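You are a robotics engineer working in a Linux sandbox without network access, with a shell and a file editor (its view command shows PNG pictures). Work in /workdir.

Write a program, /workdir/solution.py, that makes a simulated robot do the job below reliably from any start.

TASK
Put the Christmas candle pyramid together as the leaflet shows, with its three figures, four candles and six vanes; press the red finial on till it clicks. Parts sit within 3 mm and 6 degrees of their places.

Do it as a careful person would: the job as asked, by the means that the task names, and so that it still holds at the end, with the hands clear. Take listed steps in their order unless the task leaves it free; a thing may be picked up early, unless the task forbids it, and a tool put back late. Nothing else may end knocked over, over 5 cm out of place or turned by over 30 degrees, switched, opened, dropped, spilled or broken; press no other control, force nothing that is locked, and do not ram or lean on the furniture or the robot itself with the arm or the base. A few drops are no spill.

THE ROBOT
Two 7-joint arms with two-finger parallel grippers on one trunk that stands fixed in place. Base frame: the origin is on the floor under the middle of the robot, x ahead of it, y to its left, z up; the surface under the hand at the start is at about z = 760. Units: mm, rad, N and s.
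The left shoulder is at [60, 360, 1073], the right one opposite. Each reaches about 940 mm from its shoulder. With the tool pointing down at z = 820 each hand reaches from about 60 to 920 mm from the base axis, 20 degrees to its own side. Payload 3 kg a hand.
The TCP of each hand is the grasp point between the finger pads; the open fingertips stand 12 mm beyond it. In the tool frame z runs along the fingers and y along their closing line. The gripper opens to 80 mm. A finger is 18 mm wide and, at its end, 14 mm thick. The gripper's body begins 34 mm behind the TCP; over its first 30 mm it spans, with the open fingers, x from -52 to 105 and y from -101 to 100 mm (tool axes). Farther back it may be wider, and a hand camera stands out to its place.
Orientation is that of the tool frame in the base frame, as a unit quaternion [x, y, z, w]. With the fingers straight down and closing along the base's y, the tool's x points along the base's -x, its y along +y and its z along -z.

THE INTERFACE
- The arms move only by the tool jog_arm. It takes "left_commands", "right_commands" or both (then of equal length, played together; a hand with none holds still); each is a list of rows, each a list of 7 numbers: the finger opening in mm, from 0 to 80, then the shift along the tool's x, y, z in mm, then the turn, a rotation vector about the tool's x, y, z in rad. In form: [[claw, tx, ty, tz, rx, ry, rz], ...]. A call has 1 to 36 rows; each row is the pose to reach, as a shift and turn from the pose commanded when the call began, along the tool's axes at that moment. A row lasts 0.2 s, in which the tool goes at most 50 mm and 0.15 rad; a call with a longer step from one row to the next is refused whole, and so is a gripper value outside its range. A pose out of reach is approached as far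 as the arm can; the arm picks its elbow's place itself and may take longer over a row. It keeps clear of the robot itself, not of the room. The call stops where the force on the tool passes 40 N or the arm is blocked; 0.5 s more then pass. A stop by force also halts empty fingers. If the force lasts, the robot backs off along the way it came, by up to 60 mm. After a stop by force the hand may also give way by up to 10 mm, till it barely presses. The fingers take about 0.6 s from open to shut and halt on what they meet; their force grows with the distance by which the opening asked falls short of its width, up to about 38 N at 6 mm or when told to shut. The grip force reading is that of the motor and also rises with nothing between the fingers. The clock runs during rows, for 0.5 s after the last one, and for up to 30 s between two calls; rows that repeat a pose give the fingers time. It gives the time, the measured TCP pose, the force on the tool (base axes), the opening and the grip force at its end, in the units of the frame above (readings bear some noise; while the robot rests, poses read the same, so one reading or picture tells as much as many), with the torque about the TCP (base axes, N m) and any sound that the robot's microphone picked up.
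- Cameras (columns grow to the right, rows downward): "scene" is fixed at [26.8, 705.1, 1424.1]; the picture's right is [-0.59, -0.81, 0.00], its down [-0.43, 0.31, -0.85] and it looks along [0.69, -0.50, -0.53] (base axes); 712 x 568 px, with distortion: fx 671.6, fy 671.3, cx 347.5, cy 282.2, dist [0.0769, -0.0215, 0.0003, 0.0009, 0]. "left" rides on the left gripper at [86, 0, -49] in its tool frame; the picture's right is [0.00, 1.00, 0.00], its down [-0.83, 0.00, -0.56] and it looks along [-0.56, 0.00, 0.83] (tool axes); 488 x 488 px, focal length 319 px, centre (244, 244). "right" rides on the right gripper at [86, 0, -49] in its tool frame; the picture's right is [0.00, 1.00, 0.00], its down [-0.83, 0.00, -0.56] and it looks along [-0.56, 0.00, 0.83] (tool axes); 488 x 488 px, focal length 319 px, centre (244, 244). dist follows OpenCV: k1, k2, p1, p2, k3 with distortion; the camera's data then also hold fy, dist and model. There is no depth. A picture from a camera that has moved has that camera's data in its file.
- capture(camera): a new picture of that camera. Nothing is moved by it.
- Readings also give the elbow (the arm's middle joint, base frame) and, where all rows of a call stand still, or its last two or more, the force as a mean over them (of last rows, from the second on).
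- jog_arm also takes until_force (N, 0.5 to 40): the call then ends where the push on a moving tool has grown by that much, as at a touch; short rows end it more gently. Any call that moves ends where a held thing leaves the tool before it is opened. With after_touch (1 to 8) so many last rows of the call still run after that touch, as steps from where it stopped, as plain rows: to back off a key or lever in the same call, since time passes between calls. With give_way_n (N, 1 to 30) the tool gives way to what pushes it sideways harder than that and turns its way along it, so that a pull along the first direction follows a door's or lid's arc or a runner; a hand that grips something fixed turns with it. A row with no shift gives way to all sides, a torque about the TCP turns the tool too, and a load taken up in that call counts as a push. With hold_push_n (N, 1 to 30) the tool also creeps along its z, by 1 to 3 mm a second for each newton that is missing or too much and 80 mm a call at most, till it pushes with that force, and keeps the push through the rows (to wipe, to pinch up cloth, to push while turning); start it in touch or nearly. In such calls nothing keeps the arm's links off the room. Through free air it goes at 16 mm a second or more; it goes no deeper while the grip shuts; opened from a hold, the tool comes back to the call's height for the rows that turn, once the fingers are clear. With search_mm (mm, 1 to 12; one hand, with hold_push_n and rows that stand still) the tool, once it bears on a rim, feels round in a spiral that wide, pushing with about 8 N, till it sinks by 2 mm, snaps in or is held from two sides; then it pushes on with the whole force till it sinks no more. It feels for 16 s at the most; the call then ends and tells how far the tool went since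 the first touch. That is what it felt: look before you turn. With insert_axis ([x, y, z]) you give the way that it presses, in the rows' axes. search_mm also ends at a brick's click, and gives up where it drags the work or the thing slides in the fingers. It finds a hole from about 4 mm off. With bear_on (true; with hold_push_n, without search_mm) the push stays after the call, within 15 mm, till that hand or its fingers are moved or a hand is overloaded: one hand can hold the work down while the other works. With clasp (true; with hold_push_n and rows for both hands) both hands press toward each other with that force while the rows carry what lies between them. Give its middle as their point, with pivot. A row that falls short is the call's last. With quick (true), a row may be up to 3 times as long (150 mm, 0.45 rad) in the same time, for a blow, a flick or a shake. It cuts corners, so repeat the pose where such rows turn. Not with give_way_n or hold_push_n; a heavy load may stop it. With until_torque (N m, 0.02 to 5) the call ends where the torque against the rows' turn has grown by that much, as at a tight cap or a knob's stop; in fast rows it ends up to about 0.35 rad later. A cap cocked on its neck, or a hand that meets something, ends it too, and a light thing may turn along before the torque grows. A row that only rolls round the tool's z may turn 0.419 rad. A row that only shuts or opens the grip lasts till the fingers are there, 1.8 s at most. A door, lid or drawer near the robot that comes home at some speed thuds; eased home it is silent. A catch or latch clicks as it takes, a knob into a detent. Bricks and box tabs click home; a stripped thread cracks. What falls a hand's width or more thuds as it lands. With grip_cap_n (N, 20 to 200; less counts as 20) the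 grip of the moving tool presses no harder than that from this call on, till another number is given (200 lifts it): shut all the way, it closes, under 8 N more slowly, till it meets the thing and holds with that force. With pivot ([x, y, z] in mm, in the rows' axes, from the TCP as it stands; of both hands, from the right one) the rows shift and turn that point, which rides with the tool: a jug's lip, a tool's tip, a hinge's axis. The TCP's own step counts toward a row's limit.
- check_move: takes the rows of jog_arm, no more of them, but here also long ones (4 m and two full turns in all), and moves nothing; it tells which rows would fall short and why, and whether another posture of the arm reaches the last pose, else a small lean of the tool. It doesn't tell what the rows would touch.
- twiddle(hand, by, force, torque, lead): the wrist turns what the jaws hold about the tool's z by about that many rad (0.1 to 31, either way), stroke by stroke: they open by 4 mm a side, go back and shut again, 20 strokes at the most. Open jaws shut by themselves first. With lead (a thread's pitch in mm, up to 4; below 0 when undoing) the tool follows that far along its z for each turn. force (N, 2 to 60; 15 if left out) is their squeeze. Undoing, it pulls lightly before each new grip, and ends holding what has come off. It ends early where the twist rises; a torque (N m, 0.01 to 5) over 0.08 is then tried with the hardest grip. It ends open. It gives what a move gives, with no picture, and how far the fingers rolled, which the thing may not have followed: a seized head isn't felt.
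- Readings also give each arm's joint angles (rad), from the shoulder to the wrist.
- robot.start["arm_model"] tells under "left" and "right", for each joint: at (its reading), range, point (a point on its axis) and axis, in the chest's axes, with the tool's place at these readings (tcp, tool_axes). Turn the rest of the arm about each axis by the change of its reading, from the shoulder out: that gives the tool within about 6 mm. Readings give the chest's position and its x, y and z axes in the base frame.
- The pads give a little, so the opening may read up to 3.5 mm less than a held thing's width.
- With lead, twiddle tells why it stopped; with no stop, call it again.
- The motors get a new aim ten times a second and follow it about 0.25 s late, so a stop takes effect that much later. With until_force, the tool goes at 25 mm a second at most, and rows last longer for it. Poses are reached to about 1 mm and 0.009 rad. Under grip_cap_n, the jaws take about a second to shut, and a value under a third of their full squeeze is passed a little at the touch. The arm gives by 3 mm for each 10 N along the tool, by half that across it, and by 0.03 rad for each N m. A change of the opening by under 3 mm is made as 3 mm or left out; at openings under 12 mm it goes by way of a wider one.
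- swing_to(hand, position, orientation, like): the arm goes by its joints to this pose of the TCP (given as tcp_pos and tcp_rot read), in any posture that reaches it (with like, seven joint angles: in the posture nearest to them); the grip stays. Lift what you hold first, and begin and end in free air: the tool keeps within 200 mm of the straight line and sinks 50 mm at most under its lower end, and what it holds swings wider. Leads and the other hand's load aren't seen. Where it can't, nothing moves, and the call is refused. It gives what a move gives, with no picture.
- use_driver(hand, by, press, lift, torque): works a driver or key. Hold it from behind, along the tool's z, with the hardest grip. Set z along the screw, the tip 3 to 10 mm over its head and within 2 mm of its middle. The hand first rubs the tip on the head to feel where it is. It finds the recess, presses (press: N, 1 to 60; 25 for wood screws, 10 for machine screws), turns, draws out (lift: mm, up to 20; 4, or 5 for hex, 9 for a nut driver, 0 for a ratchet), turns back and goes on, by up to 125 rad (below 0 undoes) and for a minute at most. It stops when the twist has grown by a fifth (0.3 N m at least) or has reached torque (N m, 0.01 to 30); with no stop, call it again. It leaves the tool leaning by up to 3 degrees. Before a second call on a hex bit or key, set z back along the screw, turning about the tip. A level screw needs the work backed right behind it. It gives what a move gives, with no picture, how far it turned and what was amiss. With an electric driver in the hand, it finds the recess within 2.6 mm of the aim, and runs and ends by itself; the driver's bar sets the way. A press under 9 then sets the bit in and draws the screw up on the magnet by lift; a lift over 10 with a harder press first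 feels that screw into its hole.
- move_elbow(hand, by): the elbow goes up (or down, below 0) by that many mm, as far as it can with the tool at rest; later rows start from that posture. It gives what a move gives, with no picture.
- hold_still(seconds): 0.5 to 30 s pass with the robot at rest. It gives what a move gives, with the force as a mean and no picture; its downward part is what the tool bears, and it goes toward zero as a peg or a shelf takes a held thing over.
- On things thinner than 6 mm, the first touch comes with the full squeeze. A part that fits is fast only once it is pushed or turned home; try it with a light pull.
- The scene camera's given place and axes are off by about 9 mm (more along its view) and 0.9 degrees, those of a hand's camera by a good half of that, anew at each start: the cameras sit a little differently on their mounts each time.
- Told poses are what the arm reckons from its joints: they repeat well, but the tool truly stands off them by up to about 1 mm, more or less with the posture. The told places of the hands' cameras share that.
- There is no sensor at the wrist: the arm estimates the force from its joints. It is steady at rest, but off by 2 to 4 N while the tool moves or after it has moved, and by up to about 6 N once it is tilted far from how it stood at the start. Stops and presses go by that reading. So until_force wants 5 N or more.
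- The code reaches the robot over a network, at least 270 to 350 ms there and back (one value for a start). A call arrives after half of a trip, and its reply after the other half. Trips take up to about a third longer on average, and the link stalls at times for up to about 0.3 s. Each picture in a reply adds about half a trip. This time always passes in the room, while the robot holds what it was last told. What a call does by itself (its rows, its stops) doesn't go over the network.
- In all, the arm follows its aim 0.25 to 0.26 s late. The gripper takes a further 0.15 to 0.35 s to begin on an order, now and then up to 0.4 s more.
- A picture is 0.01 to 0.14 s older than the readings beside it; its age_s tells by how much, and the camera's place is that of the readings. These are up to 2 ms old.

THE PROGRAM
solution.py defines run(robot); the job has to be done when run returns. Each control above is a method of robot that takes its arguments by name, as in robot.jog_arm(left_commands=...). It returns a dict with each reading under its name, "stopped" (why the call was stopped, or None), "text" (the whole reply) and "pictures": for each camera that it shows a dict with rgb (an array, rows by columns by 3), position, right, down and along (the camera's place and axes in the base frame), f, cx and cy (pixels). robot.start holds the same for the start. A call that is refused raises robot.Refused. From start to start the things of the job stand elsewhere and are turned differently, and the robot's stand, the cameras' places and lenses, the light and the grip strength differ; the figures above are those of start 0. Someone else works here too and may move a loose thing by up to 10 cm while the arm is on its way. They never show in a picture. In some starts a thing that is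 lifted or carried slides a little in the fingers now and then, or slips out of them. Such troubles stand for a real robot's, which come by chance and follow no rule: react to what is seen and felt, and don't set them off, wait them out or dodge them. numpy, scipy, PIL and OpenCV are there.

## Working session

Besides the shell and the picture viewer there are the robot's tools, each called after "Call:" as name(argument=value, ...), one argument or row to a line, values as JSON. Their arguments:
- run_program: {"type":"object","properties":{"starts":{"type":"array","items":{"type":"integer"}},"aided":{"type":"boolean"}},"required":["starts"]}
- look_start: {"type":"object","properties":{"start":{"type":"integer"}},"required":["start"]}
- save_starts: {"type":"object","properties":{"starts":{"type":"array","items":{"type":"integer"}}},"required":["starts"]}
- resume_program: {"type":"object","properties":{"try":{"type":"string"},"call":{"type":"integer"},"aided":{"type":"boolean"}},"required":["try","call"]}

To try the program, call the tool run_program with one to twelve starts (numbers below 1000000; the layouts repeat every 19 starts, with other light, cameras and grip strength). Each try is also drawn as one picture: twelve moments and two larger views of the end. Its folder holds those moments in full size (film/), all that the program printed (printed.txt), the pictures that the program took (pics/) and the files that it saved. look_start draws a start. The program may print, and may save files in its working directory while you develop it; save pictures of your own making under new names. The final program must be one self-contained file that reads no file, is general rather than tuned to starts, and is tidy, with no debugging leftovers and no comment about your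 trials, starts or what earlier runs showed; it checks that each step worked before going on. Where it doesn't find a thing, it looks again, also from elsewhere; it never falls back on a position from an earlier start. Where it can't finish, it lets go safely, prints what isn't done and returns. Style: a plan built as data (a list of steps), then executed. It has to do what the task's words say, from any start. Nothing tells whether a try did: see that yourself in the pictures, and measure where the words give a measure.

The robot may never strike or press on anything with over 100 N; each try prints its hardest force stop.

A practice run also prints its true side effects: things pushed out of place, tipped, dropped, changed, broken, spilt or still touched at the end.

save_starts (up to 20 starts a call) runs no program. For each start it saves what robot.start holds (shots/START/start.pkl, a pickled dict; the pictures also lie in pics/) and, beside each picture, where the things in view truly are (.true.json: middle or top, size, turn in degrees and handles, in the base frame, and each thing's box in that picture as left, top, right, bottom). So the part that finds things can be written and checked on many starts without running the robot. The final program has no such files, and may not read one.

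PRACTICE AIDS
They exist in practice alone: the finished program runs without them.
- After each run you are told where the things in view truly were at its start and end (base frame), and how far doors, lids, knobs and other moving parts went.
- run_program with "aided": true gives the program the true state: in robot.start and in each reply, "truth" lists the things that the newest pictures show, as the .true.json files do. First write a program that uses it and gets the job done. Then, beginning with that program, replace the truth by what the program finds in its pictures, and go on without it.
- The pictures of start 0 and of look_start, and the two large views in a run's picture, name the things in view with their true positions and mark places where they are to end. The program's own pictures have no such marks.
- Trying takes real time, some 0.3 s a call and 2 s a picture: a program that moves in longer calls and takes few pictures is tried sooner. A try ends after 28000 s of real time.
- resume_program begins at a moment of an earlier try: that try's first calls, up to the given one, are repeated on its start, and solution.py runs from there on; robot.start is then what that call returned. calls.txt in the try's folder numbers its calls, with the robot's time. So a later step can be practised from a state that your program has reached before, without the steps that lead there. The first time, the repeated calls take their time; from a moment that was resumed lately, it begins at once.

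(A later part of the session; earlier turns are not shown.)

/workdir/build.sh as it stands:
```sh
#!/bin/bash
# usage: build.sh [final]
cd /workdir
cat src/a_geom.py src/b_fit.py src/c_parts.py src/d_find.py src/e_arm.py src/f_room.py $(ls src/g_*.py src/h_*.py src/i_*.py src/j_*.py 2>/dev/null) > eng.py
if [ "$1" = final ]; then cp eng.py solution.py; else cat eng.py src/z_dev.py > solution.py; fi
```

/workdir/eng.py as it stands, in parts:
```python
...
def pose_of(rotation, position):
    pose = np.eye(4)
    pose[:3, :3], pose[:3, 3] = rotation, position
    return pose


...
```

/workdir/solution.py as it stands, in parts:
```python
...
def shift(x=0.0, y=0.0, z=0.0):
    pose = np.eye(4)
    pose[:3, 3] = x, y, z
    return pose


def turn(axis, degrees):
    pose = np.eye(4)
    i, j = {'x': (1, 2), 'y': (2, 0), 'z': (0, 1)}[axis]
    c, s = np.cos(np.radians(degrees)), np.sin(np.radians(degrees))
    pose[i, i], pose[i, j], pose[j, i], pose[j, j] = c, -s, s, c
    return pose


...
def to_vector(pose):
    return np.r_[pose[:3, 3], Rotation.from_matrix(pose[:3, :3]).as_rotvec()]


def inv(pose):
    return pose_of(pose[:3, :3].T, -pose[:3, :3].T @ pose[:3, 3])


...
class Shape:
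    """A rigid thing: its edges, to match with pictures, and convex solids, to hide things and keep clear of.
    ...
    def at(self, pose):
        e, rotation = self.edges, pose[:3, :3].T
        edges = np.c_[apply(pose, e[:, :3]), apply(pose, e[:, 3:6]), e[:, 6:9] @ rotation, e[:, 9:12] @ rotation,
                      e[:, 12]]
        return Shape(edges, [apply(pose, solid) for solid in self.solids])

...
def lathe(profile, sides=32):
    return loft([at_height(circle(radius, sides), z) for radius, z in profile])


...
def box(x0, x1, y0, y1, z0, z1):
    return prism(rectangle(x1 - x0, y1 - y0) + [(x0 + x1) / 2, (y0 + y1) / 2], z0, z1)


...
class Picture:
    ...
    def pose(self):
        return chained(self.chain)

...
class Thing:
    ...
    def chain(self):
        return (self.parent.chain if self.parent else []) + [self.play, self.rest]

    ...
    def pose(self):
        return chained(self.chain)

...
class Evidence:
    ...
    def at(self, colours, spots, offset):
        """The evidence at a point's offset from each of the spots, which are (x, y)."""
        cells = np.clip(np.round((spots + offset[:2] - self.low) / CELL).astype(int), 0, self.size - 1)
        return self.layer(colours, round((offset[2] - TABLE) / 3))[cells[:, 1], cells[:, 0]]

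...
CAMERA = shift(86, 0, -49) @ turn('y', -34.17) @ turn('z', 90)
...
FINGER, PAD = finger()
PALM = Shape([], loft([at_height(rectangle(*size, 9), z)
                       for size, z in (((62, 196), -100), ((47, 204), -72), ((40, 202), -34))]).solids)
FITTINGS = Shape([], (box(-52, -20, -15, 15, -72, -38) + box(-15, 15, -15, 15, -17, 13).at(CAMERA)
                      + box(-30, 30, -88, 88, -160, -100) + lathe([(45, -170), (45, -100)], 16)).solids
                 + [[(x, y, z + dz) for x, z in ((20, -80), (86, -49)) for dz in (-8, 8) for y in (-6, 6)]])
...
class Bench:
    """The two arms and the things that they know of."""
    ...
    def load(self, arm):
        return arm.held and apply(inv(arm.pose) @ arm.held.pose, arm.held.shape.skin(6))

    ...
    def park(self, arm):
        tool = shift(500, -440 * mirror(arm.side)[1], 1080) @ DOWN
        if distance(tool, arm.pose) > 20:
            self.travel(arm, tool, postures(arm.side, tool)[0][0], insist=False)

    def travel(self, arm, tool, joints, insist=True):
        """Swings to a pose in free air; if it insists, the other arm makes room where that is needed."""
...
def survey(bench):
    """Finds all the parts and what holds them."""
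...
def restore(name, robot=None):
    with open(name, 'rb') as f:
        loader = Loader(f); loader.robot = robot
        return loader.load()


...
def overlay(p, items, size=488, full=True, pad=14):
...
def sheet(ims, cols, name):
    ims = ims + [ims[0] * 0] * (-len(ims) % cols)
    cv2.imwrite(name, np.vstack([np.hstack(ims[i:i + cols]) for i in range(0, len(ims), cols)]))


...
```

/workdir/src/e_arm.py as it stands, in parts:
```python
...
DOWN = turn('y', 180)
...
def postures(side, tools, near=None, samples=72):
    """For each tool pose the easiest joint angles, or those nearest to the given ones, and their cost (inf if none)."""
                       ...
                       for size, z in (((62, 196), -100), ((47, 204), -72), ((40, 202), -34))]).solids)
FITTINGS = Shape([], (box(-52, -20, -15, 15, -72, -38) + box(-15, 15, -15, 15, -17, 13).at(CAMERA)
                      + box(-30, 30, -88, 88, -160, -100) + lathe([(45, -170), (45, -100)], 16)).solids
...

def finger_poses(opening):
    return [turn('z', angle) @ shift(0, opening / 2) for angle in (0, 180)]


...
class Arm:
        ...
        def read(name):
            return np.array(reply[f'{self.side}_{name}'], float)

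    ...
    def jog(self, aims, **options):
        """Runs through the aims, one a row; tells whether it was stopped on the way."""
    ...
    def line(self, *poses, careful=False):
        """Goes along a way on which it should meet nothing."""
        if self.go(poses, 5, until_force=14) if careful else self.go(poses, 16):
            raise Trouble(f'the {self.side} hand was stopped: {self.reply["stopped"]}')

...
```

Call:
run_program(
  starts=[25,27,34,37,20,22],
)

```text
start 25: the program ran to its end; ended at 157 s after 76 calls; force stops 0; side effects: none; picture: runs/013_start25/film.png
truly, at the start (base frame, mm): pyramid base middle [770.0, 20.0, 776.0], turned -90.0 degrees; pyramid turntable middle [700.0, 250.0, 785.0], turned -90.0 degrees; pyramid spindle middle [848.0, 413.0, 874.0], turned -90.0 degrees; little bear middle [749.0, 348.0, 786.0], turned 102.0 degrees; little spruce middle [568.0, 233.0, 793.0], turned -107.0 degrees; little spruce middle [553.0, 334.0, 771.0], turned -121.0 degrees; turned pillar middle [848.0, 457.0, 849.0], turned -90.0 degrees; turned pillar middle [848.0, 369.0, 849.0], turned -90.0 degrees; cross beam middle [610.0, -355.0, 776.0], turned -73.0 degrees; pyramid candle middle [848.0, 325.0, 807.0], turned -90.0 degrees; pyramid candle middle [848.0, 281.0, 807.0], turned -90.0 degrees; pyramid candle middle [848.0, 237.0, 807.0], turned -90.0 degrees; pyramid candle middle [848.0, 193.0, 807.0], turned -90.0 degrees; rotor hub middle [606.0, -157.0, 783.0], turned -176.0 degrees; rotor vane middle [797.0, -157.0, 789.0], turned 1.0 degrees; rotor vane middle [798.0, -208.0, 789.0], turned 1.0 degrees
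truly, at the end (base frame, mm): pyramid base middle [770.0, 20.0, 776.0], turned -90.0 degrees; pyramid turntable middle [700.0, 250.0, 785.0], turned -90.0 degrees; pyramid spindle middle [848.0, 413.0, 874.0], turned -90.0 degrees; little bear middle [749.0, 348.0, 786.0], turned 102.0 degrees; little spruce middle [568.0, 233.0, 793.0], turned -107.0 degrees; little spruce middle [553.0, 334.0, 771.0], turned -121.0 degrees; turned pillar middle [848.0, 457.0, 849.0], turned -90.0 degrees; turned pillar middle [848.0, 369.0, 849.0], turned -90.0 degrees; cross beam middle [610.0, -355.0, 776.0], turned -73.0 degrees; pyramid candle middle [848.0, 325.0, 807.0], turned -90.0 degrees; pyramid candle middle [848.0, 281.0, 807.0], turned -90.0 degrees; pyramid candle middle [848.0, 237.0, 807.0], turned -90.0 degrees; pyramid candle middle [848.0, 193.0, 807.0], turned -90.0 degrees; rotor hub middle [606.0, -157.0, 783.0], turned -176.0 degrees; rotor vane middle [797.0, -157.0, 789.0], turned 1.0 degrees; rotor vane middle [798.0, -208.0, 789.0], turned 1.0 degrees
calls 76 sim 156.6 real 134.50798344612122 cpu 8.072507437
left [ 1.11 -3.57 -5.49  0.1   0.2   0.16] [0.03 0.   0.  ]
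right [-3.12 -5.98 -1.4  -0.09 -0.23  0.23] [-0.02 -0.02  0.  ]
base [769.3   19.95 776.5 ] yaw -90 tilt 0

start 27: the program ran to its end; ended at 156 s after 77 calls; force stops 0; side effects: none; picture: runs/013_start27/film.png
truly, at the start (base frame, mm): pyramid base middle [770.0, 120.0, 776.0], turned -90.0 degrees; pyramid turntable middle [700.0, 350.0, 785.0], turned -90.0 degrees; pyramid spindle middle [848.0, 513.0, 874.0], turned -90.0 degrees; little bear middle [570.0, 264.0, 776.0], turned -7.0 degrees; little spruce middle [569.0, 452.0, 793.0], turned -83.0 degrees; little spruce middle [597.0, 332.0, 793.0], turned -104.0 degrees; turned pillar middle [848.0, 557.0, 849.0], turned -90.0 degrees; turned pillar middle [848.0, 469.0, 849.0], turned -90.0 degrees; cross beam middle [634.0, -297.0, 776.0], turned 115.0 degrees; pyramid candle middle [848.0, 425.0, 807.0], turned -90.0 degrees; pyramid candle middle [848.0, 381.0, 807.0], turned -90.0 degrees; pyramid candle middle [848.0, 337.0, 807.0], turned -90.0 degrees; pyramid candle middle [848.0, 293.0, 807.0], turned -90.0 degrees; rotor hub middle [671.0, -79.0, 783.0], turned -88.0 degrees; rotor vane middle [804.0, -57.0, 789.0], turned 2.0 degrees; rotor vane middle [806.0, -108.0, 789.0], turned 2.0 degrees
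truly, at the end (base frame, mm): pyramid base middle [770.0, 120.0, 776.0], turned -90.0 degrees; little bear middle [570.0, 264.0, 776.0], turned -7.0 degrees; little spruce middle [597.0, 332.0, 793.0], turned -104.0 degrees; turned pillar middle [848.0, 469.0, 849.0], turned -90.0 degrees; cross beam middle [634.0, -297.0, 776.0], turned 115.0 degrees; pyramid candle middle [848.0, 425.0, 807.0], turned -90.0 degrees; pyramid candle middle [848.0, 381.0, 807.0], turned -90.0 degrees; pyramid candle middle [848.0, 337.0, 807.0], turned -90.0 degrees; pyramid candle middle [848.0, 293.0, 807.0], turned -90.0 degrees; rotor hub middle [671.0, -79.0, 783.0], turned -88.0 degrees; rotor vane middle [804.0, -57.0, 789.0], turned 2.0 degrees; rotor vane middle [806.0, -108.0, 789.0], turned 2.0 degrees; rotor vane middle [808.0, -159.0, 789.0], turned 2.0 degrees; rotor vane middle [917.0, -148.0, 776.0], turned 16.0 degrees; rotor vane middle [811.0, -261.0, 789.0], turned 2.0 degrees; rotor vane middle [776.0, -318.0, 784.0], turned 168.0 degrees
calls 77 sim 156.3 real 136.28079104423523 cpu 7.968032879
left [-1.36 -0.34 -5.4  -0.19 -0.04 -0.29] [ 0.01 -0.01  0.  ]
right [-3.75  3.5   4.37 -0.72 -0.16 -0.32] [-0.04 -0.01  0.  ]
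base [771.02 119.23 776.5 ] yaw -90 tilt 0

start 34: the program ran to its end; ended at 146 s after 75 calls; force stops 0; side effects: none; picture: runs/013_start34/film.png
truly, at the start (base frame, mm): pyramid base middle [770.0, 120.0, 776.0], turned -90.0 degrees; pyramid turntable middle [700.0, 350.0, 785.0], turned -90.0 degrees; pyramid spindle middle [848.0, 513.0, 874.0], turned -90.0 degrees; little bear middle [800.0, 422.0, 786.0], turned 73.0 degrees; little spruce middle [738.0, 464.0, 803.0], turned 67.0 degrees; little spruce middle [573.0, 403.0, 793.0], turned 47.0 degrees; turned pillar middle [848.0, 557.0, 849.0], turned -90.0 degrees; turned pillar middle [848.0, 469.0, 849.0], turned -90.0 degrees; cross beam middle [612.0, -222.0, 775.0], turned -110.0 degrees; pyramid candle middle [848.0, 425.0, 807.0], turned -90.0 degrees; pyramid candle middle [848.0, 381.0, 807.0], turned -90.0 degrees; pyramid candle middle [848.0, 337.0, 807.0], turned -90.0 degrees; pyramid candle middle [848.0, 293.0, 807.0], turned -90.0 degrees; rotor hub middle [674.0, -68.0, 783.0], turned -89.0 degrees; rotor vane middle [716.0, -178.0, 780.0], turned -118.0 degrees; rotor vane middle [809.0, -100.0, 789.0], turned 1.0 degrees
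truly, at the end (base frame, mm): pyramid base middle [770.0, 120.0, 776.0], turned -90.0 degrees; pyramid turntable middle [700.0, 350.0, 785.0], turned -90.0 degrees; pyramid spindle middle [848.0, 513.0, 874.0], turned -90.0 degrees; little bear middle [800.0, 422.0, 786.0], turned 73.0 degrees; little spruce middle [738.0, 464.0, 803.0], turned 67.0 degrees; little spruce middle [573.0, 403.0, 793.0], turned 47.0 degrees; turned pillar middle [848.0, 557.0, 849.0], turned -90.0 degrees; turned pillar middle [848.0, 469.0, 849.0], turned -90.0 degrees; cross beam middle [612.0, -222.0, 775.0], turned -110.0 degrees; pyramid candle middle [848.0, 425.0, 807.0], turned -90.0 degrees; pyramid candle middle [848.0, 381.0, 807.0], turned -90.0 degrees; pyramid candle middle [848.0, 337.0, 807.0], turned -90.0 degrees; pyramid candle middle [848.0, 293.0, 807.0], turned -90.0 degrees; rotor hub middle [674.0, -68.0, 783.0], turned -89.0 degrees; rotor vane middle [716.0, -178.0, 780.0], turned -118.0 degrees; rotor vane middle [809.0, -100.0, 789.0], turned 1.0 degrees
calls 75 sim 145.9 real 129.0666003227234 cpu 7.654326184
left [ 3.08  5.94  2.22 -0.03 -0.04  0.3 ] [ 0.01 -0.01  0.  ]
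right [  2.26   1.75 -12.15   0.16  -0.5   -0.19] [-0.05  0.02  0.  ]
base [771.34 119.14 776.5 ] yaw -90 tilt 0

start 37: the program ran to its end; ended at 142 s after 74 calls; force stops 0; side effects: none; picture: runs/013_start37/film.png
truly, at the start (base frame, mm): pyramid base middle [770.0, 20.0, 776.0], turned -90.0 degrees; pyramid turntable middle [709.0, 237.0, 785.0], turned -90.0 degrees; pyramid spindle middle [857.0, 401.0, 874.0], turned -90.0 degrees; little bear middle [783.0, 349.0, 786.0], turned -49.0 degrees; little spruce middle [792.0, 402.0, 803.0], turned 135.0 degrees; little spruce middle [557.0, 318.0, 771.0], turned -126.0 degrees; turned pillar middle [857.0, 445.0, 849.0], turned -90.0 degrees; turned pillar middle [857.0, 357.0, 849.0], turned -90.0 degrees; cross beam middle [658.0, -333.0, 776.0], turned -179.0 degrees; pyramid candle middle [857.0, 313.0, 807.0], turned -90.0 degrees; pyramid candle middle [857.0, 269.0, 807.0], turned -90.0 degrees; pyramid candle middle [857.0, 225.0, 807.0], turned -90.0 degrees; pyramid candle middle [858.0, 181.0, 807.0], turned -90.0 degrees; rotor hub middle [630.0, -173.0, 783.0], turned 114.0 degrees; rotor vane middle [809.0, -158.0, 789.0], turned 0.0 degrees; rotor vane middle [809.0, -209.0, 789.0], turned 0.0 degrees
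truly, at the end (base frame, mm): pyramid base middle [770.0, 20.0, 776.0], turned -90.0 degrees; pyramid turntable middle [709.0, 237.0, 785.0], turned -90.0 degrees; pyramid spindle middle [857.0, 401.0, 874.0], turned -90.0 degrees; little bear middle [783.0, 349.0, 786.0], turned -49.0 degrees; little spruce middle [792.0, 402.0, 803.0], turned 135.0 degrees; little spruce middle [557.0, 318.0, 771.0], turned -126.0 degrees; turned pillar middle [857.0, 445.0, 849.0], turned -90.0 degrees; turned pillar middle [857.0, 357.0, 849.0], turned -90.0 degrees; cross beam middle [658.0, -333.0, 776.0], turned -179.0 degrees; pyramid candle middle [857.0, 313.0, 807.0], turned -90.0 degrees; pyramid candle middle [857.0, 269.0, 807.0], turned -90.0 degrees; pyramid candle middle [857.0, 225.0, 807.0], turned -90.0 degrees; pyramid candle middle [858.0, 181.0, 807.0], turned -90.0 degrees; rotor hub middle [630.0, -173.0, 783.0], turned 114.0 degrees; rotor vane middle [809.0, -158.0, 789.0], turned 0.0 degrees; rotor vane middle [809.0, -209.0, 789.0], turned 0.0 degrees
calls 74 sim 141.8 real 125.33033919334412 cpu 7.662384342
left [ 1.46 -3.5  -1.21  0.03  0.36  0.22] [ 0.07 -0.08  0.  ]
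right [ 0.96 -1.9   2.97 -0.03  0.01  0.02] [-0.03  0.01  0.  ]
base [768.49  20.01 776.5 ] yaw -90 tilt 0

start 20: the program ran to its end; ended at 144 s after 73 calls; force stops 0; side effects: none; picture: runs/013_start20/film.png
truly, at the start (base frame, mm): pyramid base middle [770.0, -30.0, 776.0], turned -90.0 degrees; pyramid turntable middle [700.0, 200.0, 785.0], turned -90.0 degrees; pyramid spindle middle [848.0, 363.0, 874.0], turned -90.0 degrees; little bear middle [799.0, 390.0, 786.0], turned -15.0 degrees; little spruce middle [796.0, 271.0, 803.0], turned -102.0 degrees; little spruce middle [691.0, 295.0, 803.0], turned -2.0 degrees; turned pillar middle [848.0, 407.0, 849.0], turned -90.0 degrees; turned pillar middle [848.0, 319.0, 849.0], turned -90.0 degrees; cross beam middle [631.0, -423.0, 776.0], turned 90.0 degrees; pyramid candle middle [848.0, 275.0, 807.0], turned -90.0 degrees; pyramid candle middle [848.0, 231.0, 807.0], turned -90.0 degrees; pyramid candle middle [848.0, 187.0, 807.0], turned -90.0 degrees; pyramid candle middle [848.0, 143.0, 807.0], turned -90.0 degrees; rotor hub middle [673.0, -236.0, 783.0], turned -88.0 degrees; rotor vane middle [807.0, -213.0, 789.0], turned 2.0 degrees; rotor vane middle [809.0, -264.0, 789.0], turned 2.0 degrees
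truly, at the end (base frame, mm): pyramid base middle [770.0, -30.0, 776.0], turned -90.0 degrees; pyramid spindle middle [848.0, 363.0, 874.0], turned -90.0 degrees; little bear middle [799.0, 390.0, 786.0], turned -15.0 degrees; little spruce middle [796.0, 271.0, 803.0], turned -102.0 degrees; little spruce middle [691.0, 295.0, 803.0], turned -2.0 degrees; turned pillar middle [848.0, 407.0, 849.0], turned -90.0 degrees; turned pillar middle [848.0, 319.0, 849.0], turned -90.0 degrees; cross beam middle [631.0, -423.0, 776.0], turned 90.0 degrees; pyramid candle middle [848.0, 275.0, 807.0], turned -90.0 degrees; pyramid candle middle [848.0, 231.0, 807.0], turned -90.0 degrees; pyramid candle middle [848.0, 187.0, 807.0], turned -90.0 degrees; pyramid candle middle [848.0, 143.0, 807.0], turned -90.0 degrees; rotor hub middle [673.0, -236.0, 783.0], turned -88.0 degrees; rotor vane middle [807.0, -213.0, 789.0], turned 2.0 degrees; rotor vane middle [809.0, -264.0, 789.0], turned 2.0 degrees; rotor vane middle [811.0, -315.0, 789.0], turned 2.0 degrees
calls 73 sim 143.7 real 130.04293274879456 cpu 7.83298108
left [-5.73 -1.16 -0.79  0.27  0.06 -0.35] [ 0.01 -0.03  0.  ]
right [-3.38 -4.01 -0.73 -0.15 -0.54 -0.03] [-0.04  0.01  0.  ]
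base [770.44 -29.46 776.5 ] yaw -90 tilt 0

start 22: the program ran to its end; ended at 139 s after 73 calls; force stops 0; side effects: none; picture: runs/013_start22/film.png
truly, at the start (base frame, mm): pyramid base middle [770.0, 20.0, 776.0], turned -90.0 degrees; pyramid turntable middle [700.0, 250.0, 785.0], turned -90.0 degrees; pyramid spindle middle [848.0, 413.0, 874.0], turned -90.0 degrees; little bear middle [593.0, 301.0, 776.0], turned -50.0 degrees; little spruce middle [738.0, 354.0, 803.0], turned -51.0 degrees; little spruce middle [805.0, 305.0, 803.0], turned -84.0 degrees; turned pillar middle [848.0, 457.0, 849.0], turned -90.0 degrees; turned pillar middle [848.0, 369.0, 849.0], turned -90.0 degrees; cross beam middle [647.0, -375.0, 776.0], turned 93.0 degrees; pyramid candle middle [848.0, 325.0, 807.0], turned -90.0 degrees; pyramid candle middle [848.0, 281.0, 807.0], turned -90.0 degrees; pyramid candle middle [848.0, 237.0, 807.0], turned -90.0 degrees; pyramid candle middle [848.0, 193.0, 807.0], turned -90.0 degrees; rotor hub middle [675.0, -175.0, 783.0], turned -90.0 degrees; rotor vane middle [587.0, -231.0, 772.0], turned -109.0 degrees; rotor vane middle [809.0, -209.0, 789.0], turned 0.0 degrees
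truly, at the end (base frame, mm): pyramid base middle [770.0, 20.0, 776.0], turned -90.0 degrees; pyramid turntable middle [700.0, 250.0, 785.0], turned -90.0 degrees; pyramid spindle middle [848.0, 413.0, 874.0], turned -90.0 degrees; little spruce middle [805.0, 305.0, 803.0], turned -84.0 degrees; turned pillar middle [848.0, 457.0, 849.0], turned -90.0 degrees; turned pillar middle [848.0, 369.0, 849.0], turned -90.0 degrees; cross beam middle [647.0, -375.0, 776.0], turned 93.0 degrees; pyramid candle middle [848.0, 325.0, 807.0], turned -90.0 degrees; pyramid candle middle [848.0, 281.0, 807.0], turned -90.0 degrees; pyramid candle middle [848.0, 237.0, 807.0], turned -90.0 degrees; pyramid candle middle [848.0, 193.0, 807.0], turned -90.0 degrees; rotor hub middle [675.0, -175.0, 783.0], turned -90.0 degrees; rotor vane middle [587.0, -231.0, 772.0], turned -109.0 degrees; rotor vane middle [809.0, -209.0, 789.0], turned 0.0 degrees; rotor vane middle [809.0, -260.0, 789.0], turned 0.0 degrees; rotor vane middle [809.0, -311.0, 789.0], turned 0.0 degrees
calls 73 sim 138.5 real 122.4361343383789 cpu 7.649274776
left [ 2.8   3.76 -4.64 -0.06  0.5   0.19] [ 0.03 -0.02  0.  ]
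right [ 3.83  2.35  2.61 -0.29 -0.21  0.26] [-0.03  0.01  0.  ]
base [770.37  20.23 776.5 ] yaw -90 tilt 0
```

```bash
cd /workdir; cat > devlib.py <<'EOF'
from solution import *
import json,glob,sys
def survey_of(run):
    bench,taken=restore(f'runs/{run}/survey.pkl')
    for p in taken: p.rgb=p.rgb.astype('f4')
    return bench,taken
def truth(s):
    d={}
    for f in glob.glob(f'shots/{s%19}/pics/*.true.json'):
        for t in json.load(open(f))['things']: d[(t['name'],tuple(t['centre']))]=t
    return list(d.values())
def wire(shape):
    E=[]
    for s in shape.solids:
        h=ConvexHull(s)
        for i,nb in enumerate(h.neighbors):
            for j in nb:
                if j>i and h.equations[i,:3]@h.equations[j,:3]<.9999:
                    a,b=[v for v in h.simplices[i] if v in h.simplices[j]]; E.append(np.r_[s[a],s[b],h.equations[i,:3],h.equations[j,:3],0])
    return Shape(E)
EOF
cat > t3.py <<'EOF'
from devlib import *
ims=[]
for s in (25,27,34,37,20,22):
    bench,taken=survey_of(f'013_start{s}')
    for arm,p in zip(bench.arms,taken[-2:]):
        print(s,arm.side,to_vector(inv(CAMERA)@arm.mount.pose)[:3],arm.bias.pose[:3,3])
        items=[(wire(sh),c) for sh,c in p.hands if c[0] is not p.chain[0] and sh in (FINGER,PALM,FITTINGS)]; p.hands=[]; p.covers=[]
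        if s in (27,34,25): ims.append(overlay(p,items[::-1],650,False,40))
sheet(ims,3,'tmp/a.png')
EOF
python t3.py
```

```text
25 left [ 1.11 -3.57 -5.49] [0.35 0.15 0.04]
25 right [-3.12 -5.98 -1.4 ] [0.42 0.49 0.06]
27 left [-1.36 -0.34 -5.4 ] [ 0.13 -0.41  1.19]
27 right [-3.75  3.5   4.37] [ 0.17  0.17 -0.54]
34 left [3.08 5.94 2.22] [ 0.11 -0.04  0.71]
34 right [  2.26   1.75 -12.15] [ 1.6   0.36 -2.19]
37 left [ 1.46 -3.5  -1.21] [ 0.44 -0.37  0.19]
37 right [ 0.96 -1.9   2.97] [ 0.3   0.17 -1.09]
20 left [-5.73 -1.16 -0.79] [ 0.36 -0.42  0.59]
20 right [-3.38 -4.01 -0.73] [ 0.27  0.05 -0.58]
22 left [ 2.8   3.76 -4.64] [ 0.39 -0.01 -0.02]
22 right [3.83 2.35 2.61] [ 0.45  0.32 -0.05]
```

View /workdir/tmp/a.png

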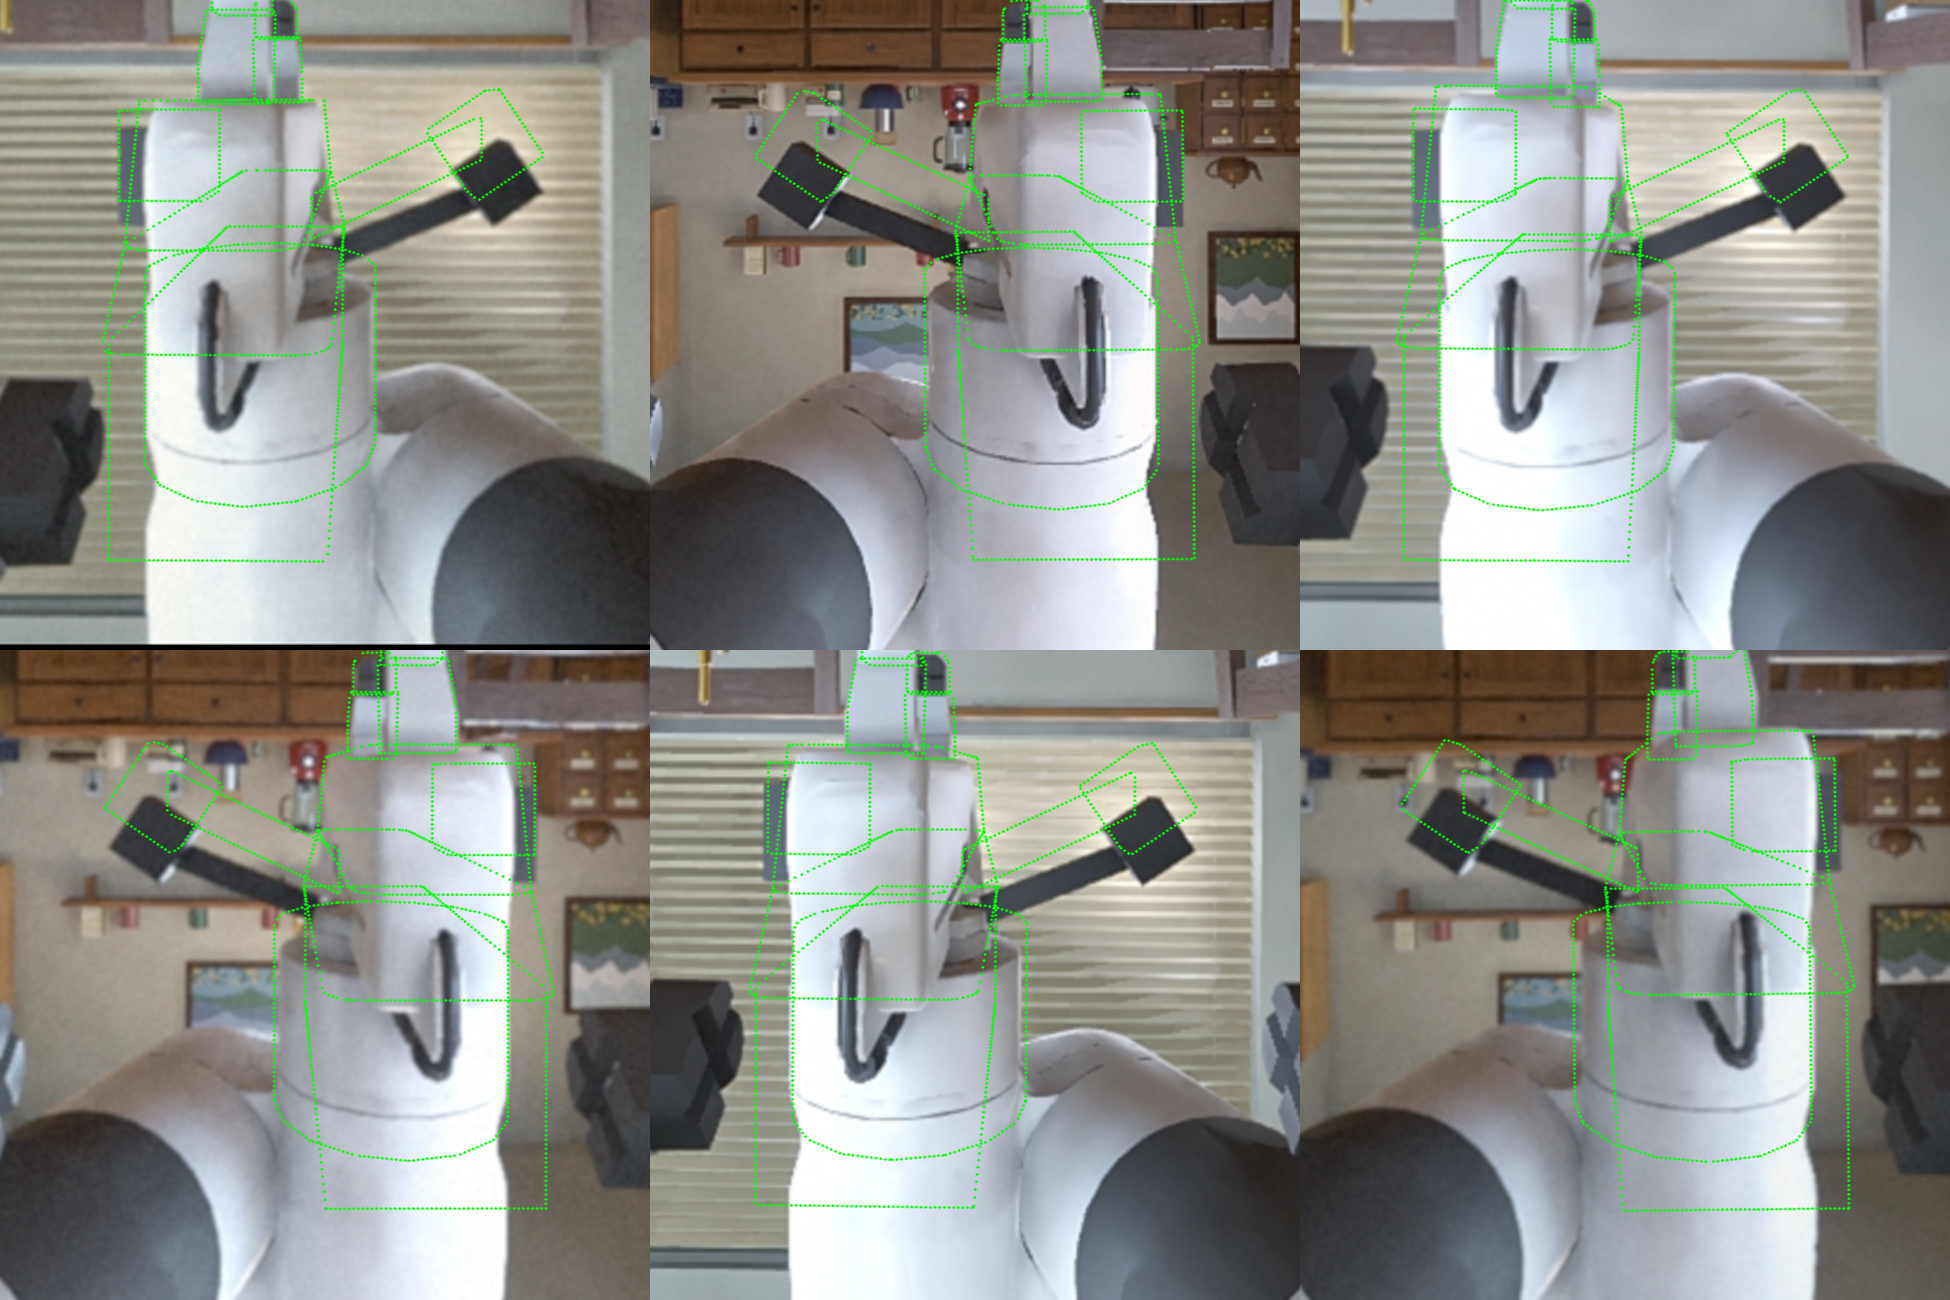

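```bash
cd /workdir; cat > t3.py <<'EOF'
from devlib import *
import pickle
for s in range(19):
    d=pickle.load(open(f'shots/{s}/start.pkl','rb')); out=[]
    for side in ('left','right'):
        T=pose_of(Rotation.from_quat(d[side+'_tcp_rot']).as_matrix(),d[side+'_tcp_pos']); c=d['pictures'][side]
        C=pose_of(Rotation.from_matrix(np.c_[c['right'],c['down'],c['along']]).as_matrix(),c['position'])
        out.append(to_vector(inv(CAMERA)@inv(T)@C)*[1,1,1,57,57,57])
    print(s,*out)
EOF
python t3.py
```

```text
0 [ 0.    0.43 -0.64  0.06  0.05 -0.02] [ 0.2   0.47  0.56 -0.    0.08  0.02]
1 [ 0.    0.22 -0.33 -0.03  0.03 -0.03] [-0.33  0.25  0.17 -0.01 -0.03  0.  ]
2 [ 0.   -0.36 -0.36 -0.09  0.03 -0.01] [ 0.5   0.3   0.45 -0.12  0.05 -0.03]
3 [ 0.2   0.22 -0.33 -0.05 -0.02  0.02] [-0.73  0.33  0.58 -0.06 -0.06  0.08]
4 [-0.17  0.22 -0.33 -0.15 -0.   -0.06] [ 0.07 -0.63  0.21 -0.14 -0.06 -0.04]
5 [ 0.1   0.36 -0.36 -0.09 -0.09  0.09] [-1.   -0.22 -0.03 -0.06 -0.07  0.02]
6 [ 0.3   0.08 -0.47 -0.18 -0.02  0.  ] [ 0.4   0.11  0.56 -0.14 -0.02  0.01]
7 [-0.2   0.46 -0.32 -0.04  0.03 -0.05] [-0.5  -0.47 -0.2   0.01  0.02 -0.08]
8 [ 0.2   0.09 -0.3  -0.09 -0.07  0.05] [-0.17  0.08  0.78 -0.12 -0.04  0.02]
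9 [ 0.3   0.28 -0.41 -0.07  0.    0.02] [ 0.3   0.44  0.42 -0.03 -0.05  0.05]
10 [-0.1   0.22 -0.33 -0.22  0.12 -0.05] [ 0.2   0.22  0.75 -0.23  0.11 -0.02]
11 [-0.07  0.36 -0.36 -0.12  0.05 -0.05] [-0.4  -0.61 -0.17 -0.08 -0.02 -0.01]
12 [-0.1   0.06 -0.44 -0.04 -0.02  0.06] [ 0.37  0.05  0.28 -0.08 -0.03  0.09]
13 [0.48 0.43 5.05 0.   0.07 0.11] [-0.1   0.41  0.64  0.01  0.05  0.01]
14 [ 0.13 -0.08 -0.42 -0.03 -0.   -0.04] [-0.1   0.04  0.48 -0.05 -0.07 -0.03]
15 [ 0.4   0.34 -0.5  -0.13 -0.01 -0.01] [-0.2   0.19  0.61 -0.13 -0.02 -0.07]
16 [-0.03  0.36 -0.36  0.02 -0.06  0.03] [-0.8  -0.39  0.22  0.01 -0.01  0.02]
17 [-0.1   0.37 -0.72 -0.06  0.07 -0.06] [ 0.27  0.39  0.66 -0.03  0.05 -0.03]
18 [ 0.13  0.52 -0.41 -0.11 -0.03 -0.07] [-0.5  -0.    0.36 -0.07  0.01  0.  ]
```

```bash
cd /workdir; python - <<'EOF'
p='/workdir/src/e_arm.py'; s=open(p).read()
a=s.index('FITTINGS = Shape'); b=s.index('def finger_poses')
s=s[:a]+'''FITTINGS = Shape([], (box(-52, -20, -15, 15, -82, -43) + box(-30, 30, -88, 88, -160, -100)
                      + box(-13, 13, -13, 13, -13, 13).at(shift(91, 0, -65) @ turn('y', -34))
                      + lathe([(45, -170), (45, -100)], 16)).solids
                 + [[(x, y, z + dz) for x, z in ((20, -94), (88, -68)) for dz in (-5, 5) for y in (-5, 5)]])


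'''+s[b:]
open(p,'w').write(s)
EOF
./build.sh; cat >> solution.py <<'EOF'
def run(robot):
    bench = Bench(robot); L, R = bench.arms
    def P(rep): return pose_of(Rotation.from_quat(rep['left_tcp_rot']).as_matrix(), rep['left_tcp_pos'])
    def show(tag):
        rep = robot.capture(camera='left'); c = rep['pictures']['left']
        C = pose_of(Rotation.from_matrix(np.c_[c['right'], c['down'], c['along']]).as_matrix(), c['position']) @ inv(CAMERA)
        k = [1, 1, 1, 57, 57, 57]
        print(tag, 'reply-aim', to_vector(inv(L.aim) @ L.told) * k, 'capt-aim', to_vector(inv(L.aim) @ P(rep))[:3] if 'left_tcp_pos' in rep else None, 'cam-aim', to_vector(inv(L.aim) @ C) * k, L.force)
    show('start'); show('start'); bench.park(R)
    for T in (shift(650, 200, 1000) @ DOWN, shift(700, 120, 1020) @ turn('x', 90) @ turn('z', 150), shift(770, 20, 1030) @ turn('y', -20) @ DOWN):
        bench.travel(L, T, postures('left', T)[0][0]); show('swing'); show('again')
        for d in ((0, 0, -30), (.3, 0, 0), (.3, 0, 0), (.3, 0, 0), (0, .3, 0), (0, .3, 0), (0, -1, 0), (0, 0, 0), (0, 0, -5)):
            T = shift(*d) @ T; L.line(T); show(str(d).ljust(12))
        L.jog([L.aim] * 5); show('still')
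EOF
```

```text
(no output)
```

Call:
run_program(
  starts=[13],
)

```text
start 13: the program ran to its end; ended at 64 s after 74 calls; force stops 0; side effects: none; picture: runs/014_start13/film.png
truly, at the start (base frame, mm): pyramid base middle [770.0, 20.0, 776.0], turned -90.0 degrees; pyramid turntable middle [700.0, 250.0, 785.0], turned -90.0 degrees; pyramid spindle middle [848.0, 413.0, 874.0], turned -90.0 degrees; little bear middle [785.0, 395.0, 786.0], turned 81.0 degrees; little spruce middle [592.0, 272.0, 793.0], turned -82.0 degrees; little spruce middle [672.0, 420.0, 803.0], turned -165.0 degrees; turned pillar middle [848.0, 457.0, 849.0], turned -90.0 degrees; turned pillar middle [848.0, 369.0, 849.0], turned -90.0 degrees; cross beam middle [643.0, -440.0, 776.0], turned -138.0 degrees; pyramid candle middle [848.0, 325.0, 807.0], turned -90.0 degrees; pyramid candle middle [848.0, 281.0, 807.0], turned -90.0 degrees; pyramid candle middle [848.0, 237.0, 807.0], turned -90.0 degrees; pyramid candle middle [848.0, 193.0, 807.0], turned -90.0 degrees; rotor hub middle [594.0, -21.0, 773.0], turned -6.0 degrees; rotor vane middle [644.0, -201.0, 780.0], turned 31.0 degrees; rotor vane middle [783.0, -182.0, 780.0], turned -113.0 degrees
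truly, at the end (base frame, mm): pyramid base middle [770.0, 20.0, 776.0], turned -90.0 degrees; pyramid turntable middle [700.0, 250.0, 785.0], turned -90.0 degrees; pyramid spindle middle [848.0, 413.0, 874.0], turned -90.0 degrees; little bear middle [785.0, 395.0, 786.0], turned 81.0 degrees; little spruce middle [592.0, 272.0, 793.0], turned -82.0 degrees; little spruce middle [672.0, 420.0, 803.0], turned -165.0 degrees; turned pillar middle [848.0, 457.0, 849.0], turned -90.0 degrees; turned pillar middle [848.0, 369.0, 849.0], turned -90.0 degrees; cross beam middle [643.0, -440.0, 776.0], turned -138.0 degrees; pyramid candle middle [848.0, 325.0, 807.0], turned -90.0 degrees; pyramid candle middle [848.0, 281.0, 807.0], turned -90.0 degrees; pyramid candle middle [848.0, 237.0, 807.0], turned -90.0 degrees; pyramid candle middle [848.0, 193.0, 807.0], turned -90.0 degrees; rotor hub middle [594.0, -21.0, 773.0], turned -6.0 degrees; rotor vane middle [644.0, -201.0, 780.0], turned 31.0 degrees; rotor vane middle [783.0, -182.0, 780.0], turned -113.0 degrees
3  3.59 -0.03 -0.27 -0.07] [-1.4  0.4  1. ]
(0, 0.3, 0)  reply-aim [ 0.1  -0.17 -0.2   0.04 -0.16  0.  ] capt-aim None cam-aim [-2.75 -0.28  3.78 -0.03 -0.28 -0.07] [-1.4  0.4  1. ]
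(0, 0.3, 0)  reply-aim [ 0.1  -0.17  0.1   0.04 -0.16  0.  ] capt-aim None cam-aim [-2.75 -0.29  4.18 -0.03 -0.28 -0.07] [-1.5  0.4  1. ]
(0, -1, 0)   reply-aim [-0.25 -0.37 -0.2   0.04 -0.16  0.  ] capt-aim None cam-aim [-2.97 -0.66  4.31 -0.02 -0.26 -0.07] [-1.2  0.9  0.2]
(0, 0, 0)    reply-aim [-0.25 -0.37 -0.2   0.04 -0.16  0.  ] capt-aim None cam-aim [-2.92 -0.75  4.32 -0.02 -0.25 -0.07] [-1.2  0.8  0.2]
(0, 0, -5)   reply-aim [-0.43 -0.25  0.    0.04 -0.16  0.  ] capt-aim None cam-aim [-3.25 -0.82  4.18 -0.02 -0.28 -0.06] [ 0.4  0.9 -0.9]
still reply-aim [-0.38 -0.34  0.    0.04 -0.16  0.  ] capt-aim None cam-aim [-3.17 -0.77  4.18 -0.02 -0.28 -0.06] [ 0.4  0.9 -1. ]
swing reply-aim [ 0.17 -0.3  -0.7   0.2  -0.04 -0.15] capt-aim None cam-aim [-3.11  0.51  3.61  0.15  0.06 -0.1 ] [-1.3 -1.2 -1.8]
again reply-aim [ 0.17 -0.3  -0.7   0.2  -0.04 -0.15] capt-aim None cam-aim [-3.14  0.5   3.52  0.17  0.06 -0.1 ] [-1.3 -1.2 -1.8]
(0, 0, -30)  reply-aim [ 0.09  0.3  -0.35  0.22 -0.04 -0.04] capt-aim None cam-aim [-3.    0.41  3.9   0.16  0.06 -0.1 ] [-0.6 -1.1 -2.3]
(0.3, 0, 0)  reply-aim [ 0.37  0.3  -0.45  0.22 -0.04 -0.04] capt-aim None cam-aim [-2.72  0.42  3.81  0.16  0.07 -0.11] [-0.7 -0.9 -2.5]
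(0.3, 0, 0)  reply-aim [ 0.65  0.4  -0.56  0.22 -0.04 -0.04] capt-aim None cam-aim [-2.43  0.42  3.7   0.16  0.07 -0.11] [-0.8 -0.8 -2.5]
(0.3, 0, 0)  reply-aim [-0.32 -0.2   0.01  0.22  0.08 -0.04] capt-aim None cam-aim [-3.45 -0.07  4.14  0.2   0.05 -0.13] [-2.1 -0.9 -1.7]
(0, 0.3, 0)  reply-aim [-0.35 -0.5  -0.09  0.2  -0.04 -0.15] capt-aim None cam-aim [-3.45 -0.37  4.14  0.2   0.05 -0.13] [-2.2 -0.9 -1.7]
(0, 0.3, 0)  reply-aim [ 0.03  0.3  -0.22  0.2  -0.04 -0.15] capt-aim None cam-aim [-2.96  0.2   4.    0.18  0.07 -0.11] [-2.3 -1.  -1.9]
(0, -1, 0)   reply-aim [-0.28  0.4   0.1   0.22  0.08 -0.04] capt-aim None cam-aim [-3.69  0.43  4.05  0.16  0.07 -0.11] [-1.2 -0.8 -2.5]
(0, 0, 0)    reply-aim [-0.41  0.5   0.04  0.22 -0.04 -0.04] capt-aim None cam-aim [-3.73  0.43  3.95  0.16  0.06 -0.12] [-1.1 -0.8 -2.5]
(0, 0, -5)   reply-aim [-0.44  0.2  -0.05  0.34  0.08 -0.06] capt-aim None cam-aim [-3.45  0.29  3.84  0.18  0.06 -0.1 ] [-1.6 -0.5 -1.9]
still reply-aim [-0.57  0.3  -0.11  0.2  -0.04 -0.15] capt-aim None cam-aim [-3.55  0.3   3.87  0.19  0.05 -0.11] [-1.5 -0.5 -1.9]
```

```bash
cd /workdir; head -16 runs/014_start13/printed.txt | sed 's/capt-aim None//'
```

```text
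start reply-aim [0. 0. 0. 0. 0. 0.]  cam-aim [-3.06  0.59  4.08 -0.14  0.03  0.07] [0. 0. 0.]
start reply-aim [0. 0. 0. 0. 0. 0.]  cam-aim [-3.08  0.51  3.95 -0.13  0.01  0.05] [0. 0. 0.]
swing reply-aim [-0.1  -0.1  -0.2  -0.34  0.11  0.  ]  cam-aim [-3.21  0.23  3.98  0.05 -0.01 -0.05] [-0.9 -1.1  0.1]
again reply-aim [-0.1  -0.1  -0.2  -0.34  0.11  0.  ]  cam-aim [-3.12  0.22  4.06  0.04 -0.03 -0.04] [-0.9 -1.1  0.1]
(0, 0, -30)  reply-aim [ 0.2   0.1  -0.3   0.11  0.   -0.  ]  cam-aim [-3.01  0.28  3.79  0.01 -0.01  0.01] [-1.  -1.4 -2.6]
(0.3, 0, 0)  reply-aim [ 0.4   0.2  -0.3   0.11  0.   -0.  ]  cam-aim [-2.71  0.29  3.67  0.02 -0.02 -0.  ] [-0.8 -1.3 -2.7]
(0.3, 0, 0)  reply-aim [ 0.7   0.1  -0.3   0.11  0.   -0.  ]  cam-aim [-2.41  0.29  3.67  0.02 -0.02 -0.  ] [-0.9 -1.3 -2.7]
(0.3, 0, 0)  reply-aim [ 0.1   0.6  -0.2   0.11  0.   -0.  ]  cam-aim [-2.9   0.83  3.7   0.04 -0.   -0.04] [-2.6 -1.  -2.9]
(0, 0.3, 0)  reply-aim [ 0.1   0.3  -0.2   0.11  0.   -0.  ]  cam-aim [-2.91  0.53  3.59  0.04 -0.01 -0.04] [-2.5 -1.  -2.9]
(0, 0.3, 0)  reply-aim [ 0.1   0.   -0.2   0.11  0.   -0.  ]  cam-aim [-2.91  0.23  3.59  0.04 -0.01 -0.04] [-2.4 -1.  -2.9]
(0, -1, 0)   reply-aim [-0.5   0.1  -0.2   0.11  0.   -0.  ]  cam-aim [-3.4   0.28  3.7   0.03 -0.   -0.01] [-2.7 -0.8 -2.5]
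(0, 0, 0)    reply-aim [-0.6   0.1  -0.2   0.11  0.   -0.  ]  cam-aim [-3.41  0.39  3.59  0.03 -0.01 -0.01] [-2.7 -0.8 -2.6]
(0, 0, -5)   reply-aim [-0.3   0.1  -0.2   0.11  0.   -0.  ]  cam-aim [-3.12  0.3   4.06  0.03 -0.03 -0.02] [-0.7 -2.  -1.8]
still reply-aim [-0.2   0.2   0.3   0.11  0.   -0.  ]  cam-aim [-3.12  0.31  4.06  0.03 -0.03 -0.02] [-0.7 -2.5 -1.5]
swing reply-aim [-0.27  0.07 -0.3   0.04 -0.16  0.  ]  cam-aim [-2.88 -0.49  4.07 -0.   -0.29 -0.07] [-0.8  0.9 -0.6]
again reply-aim [-0.27  0.07 -0.3   0.04 -0.16  0.  ]  cam-aim [-2.87 -0.47  4.27 -0.01 -0.28 -0.08] [-0.8  0.9 -0.6]
```

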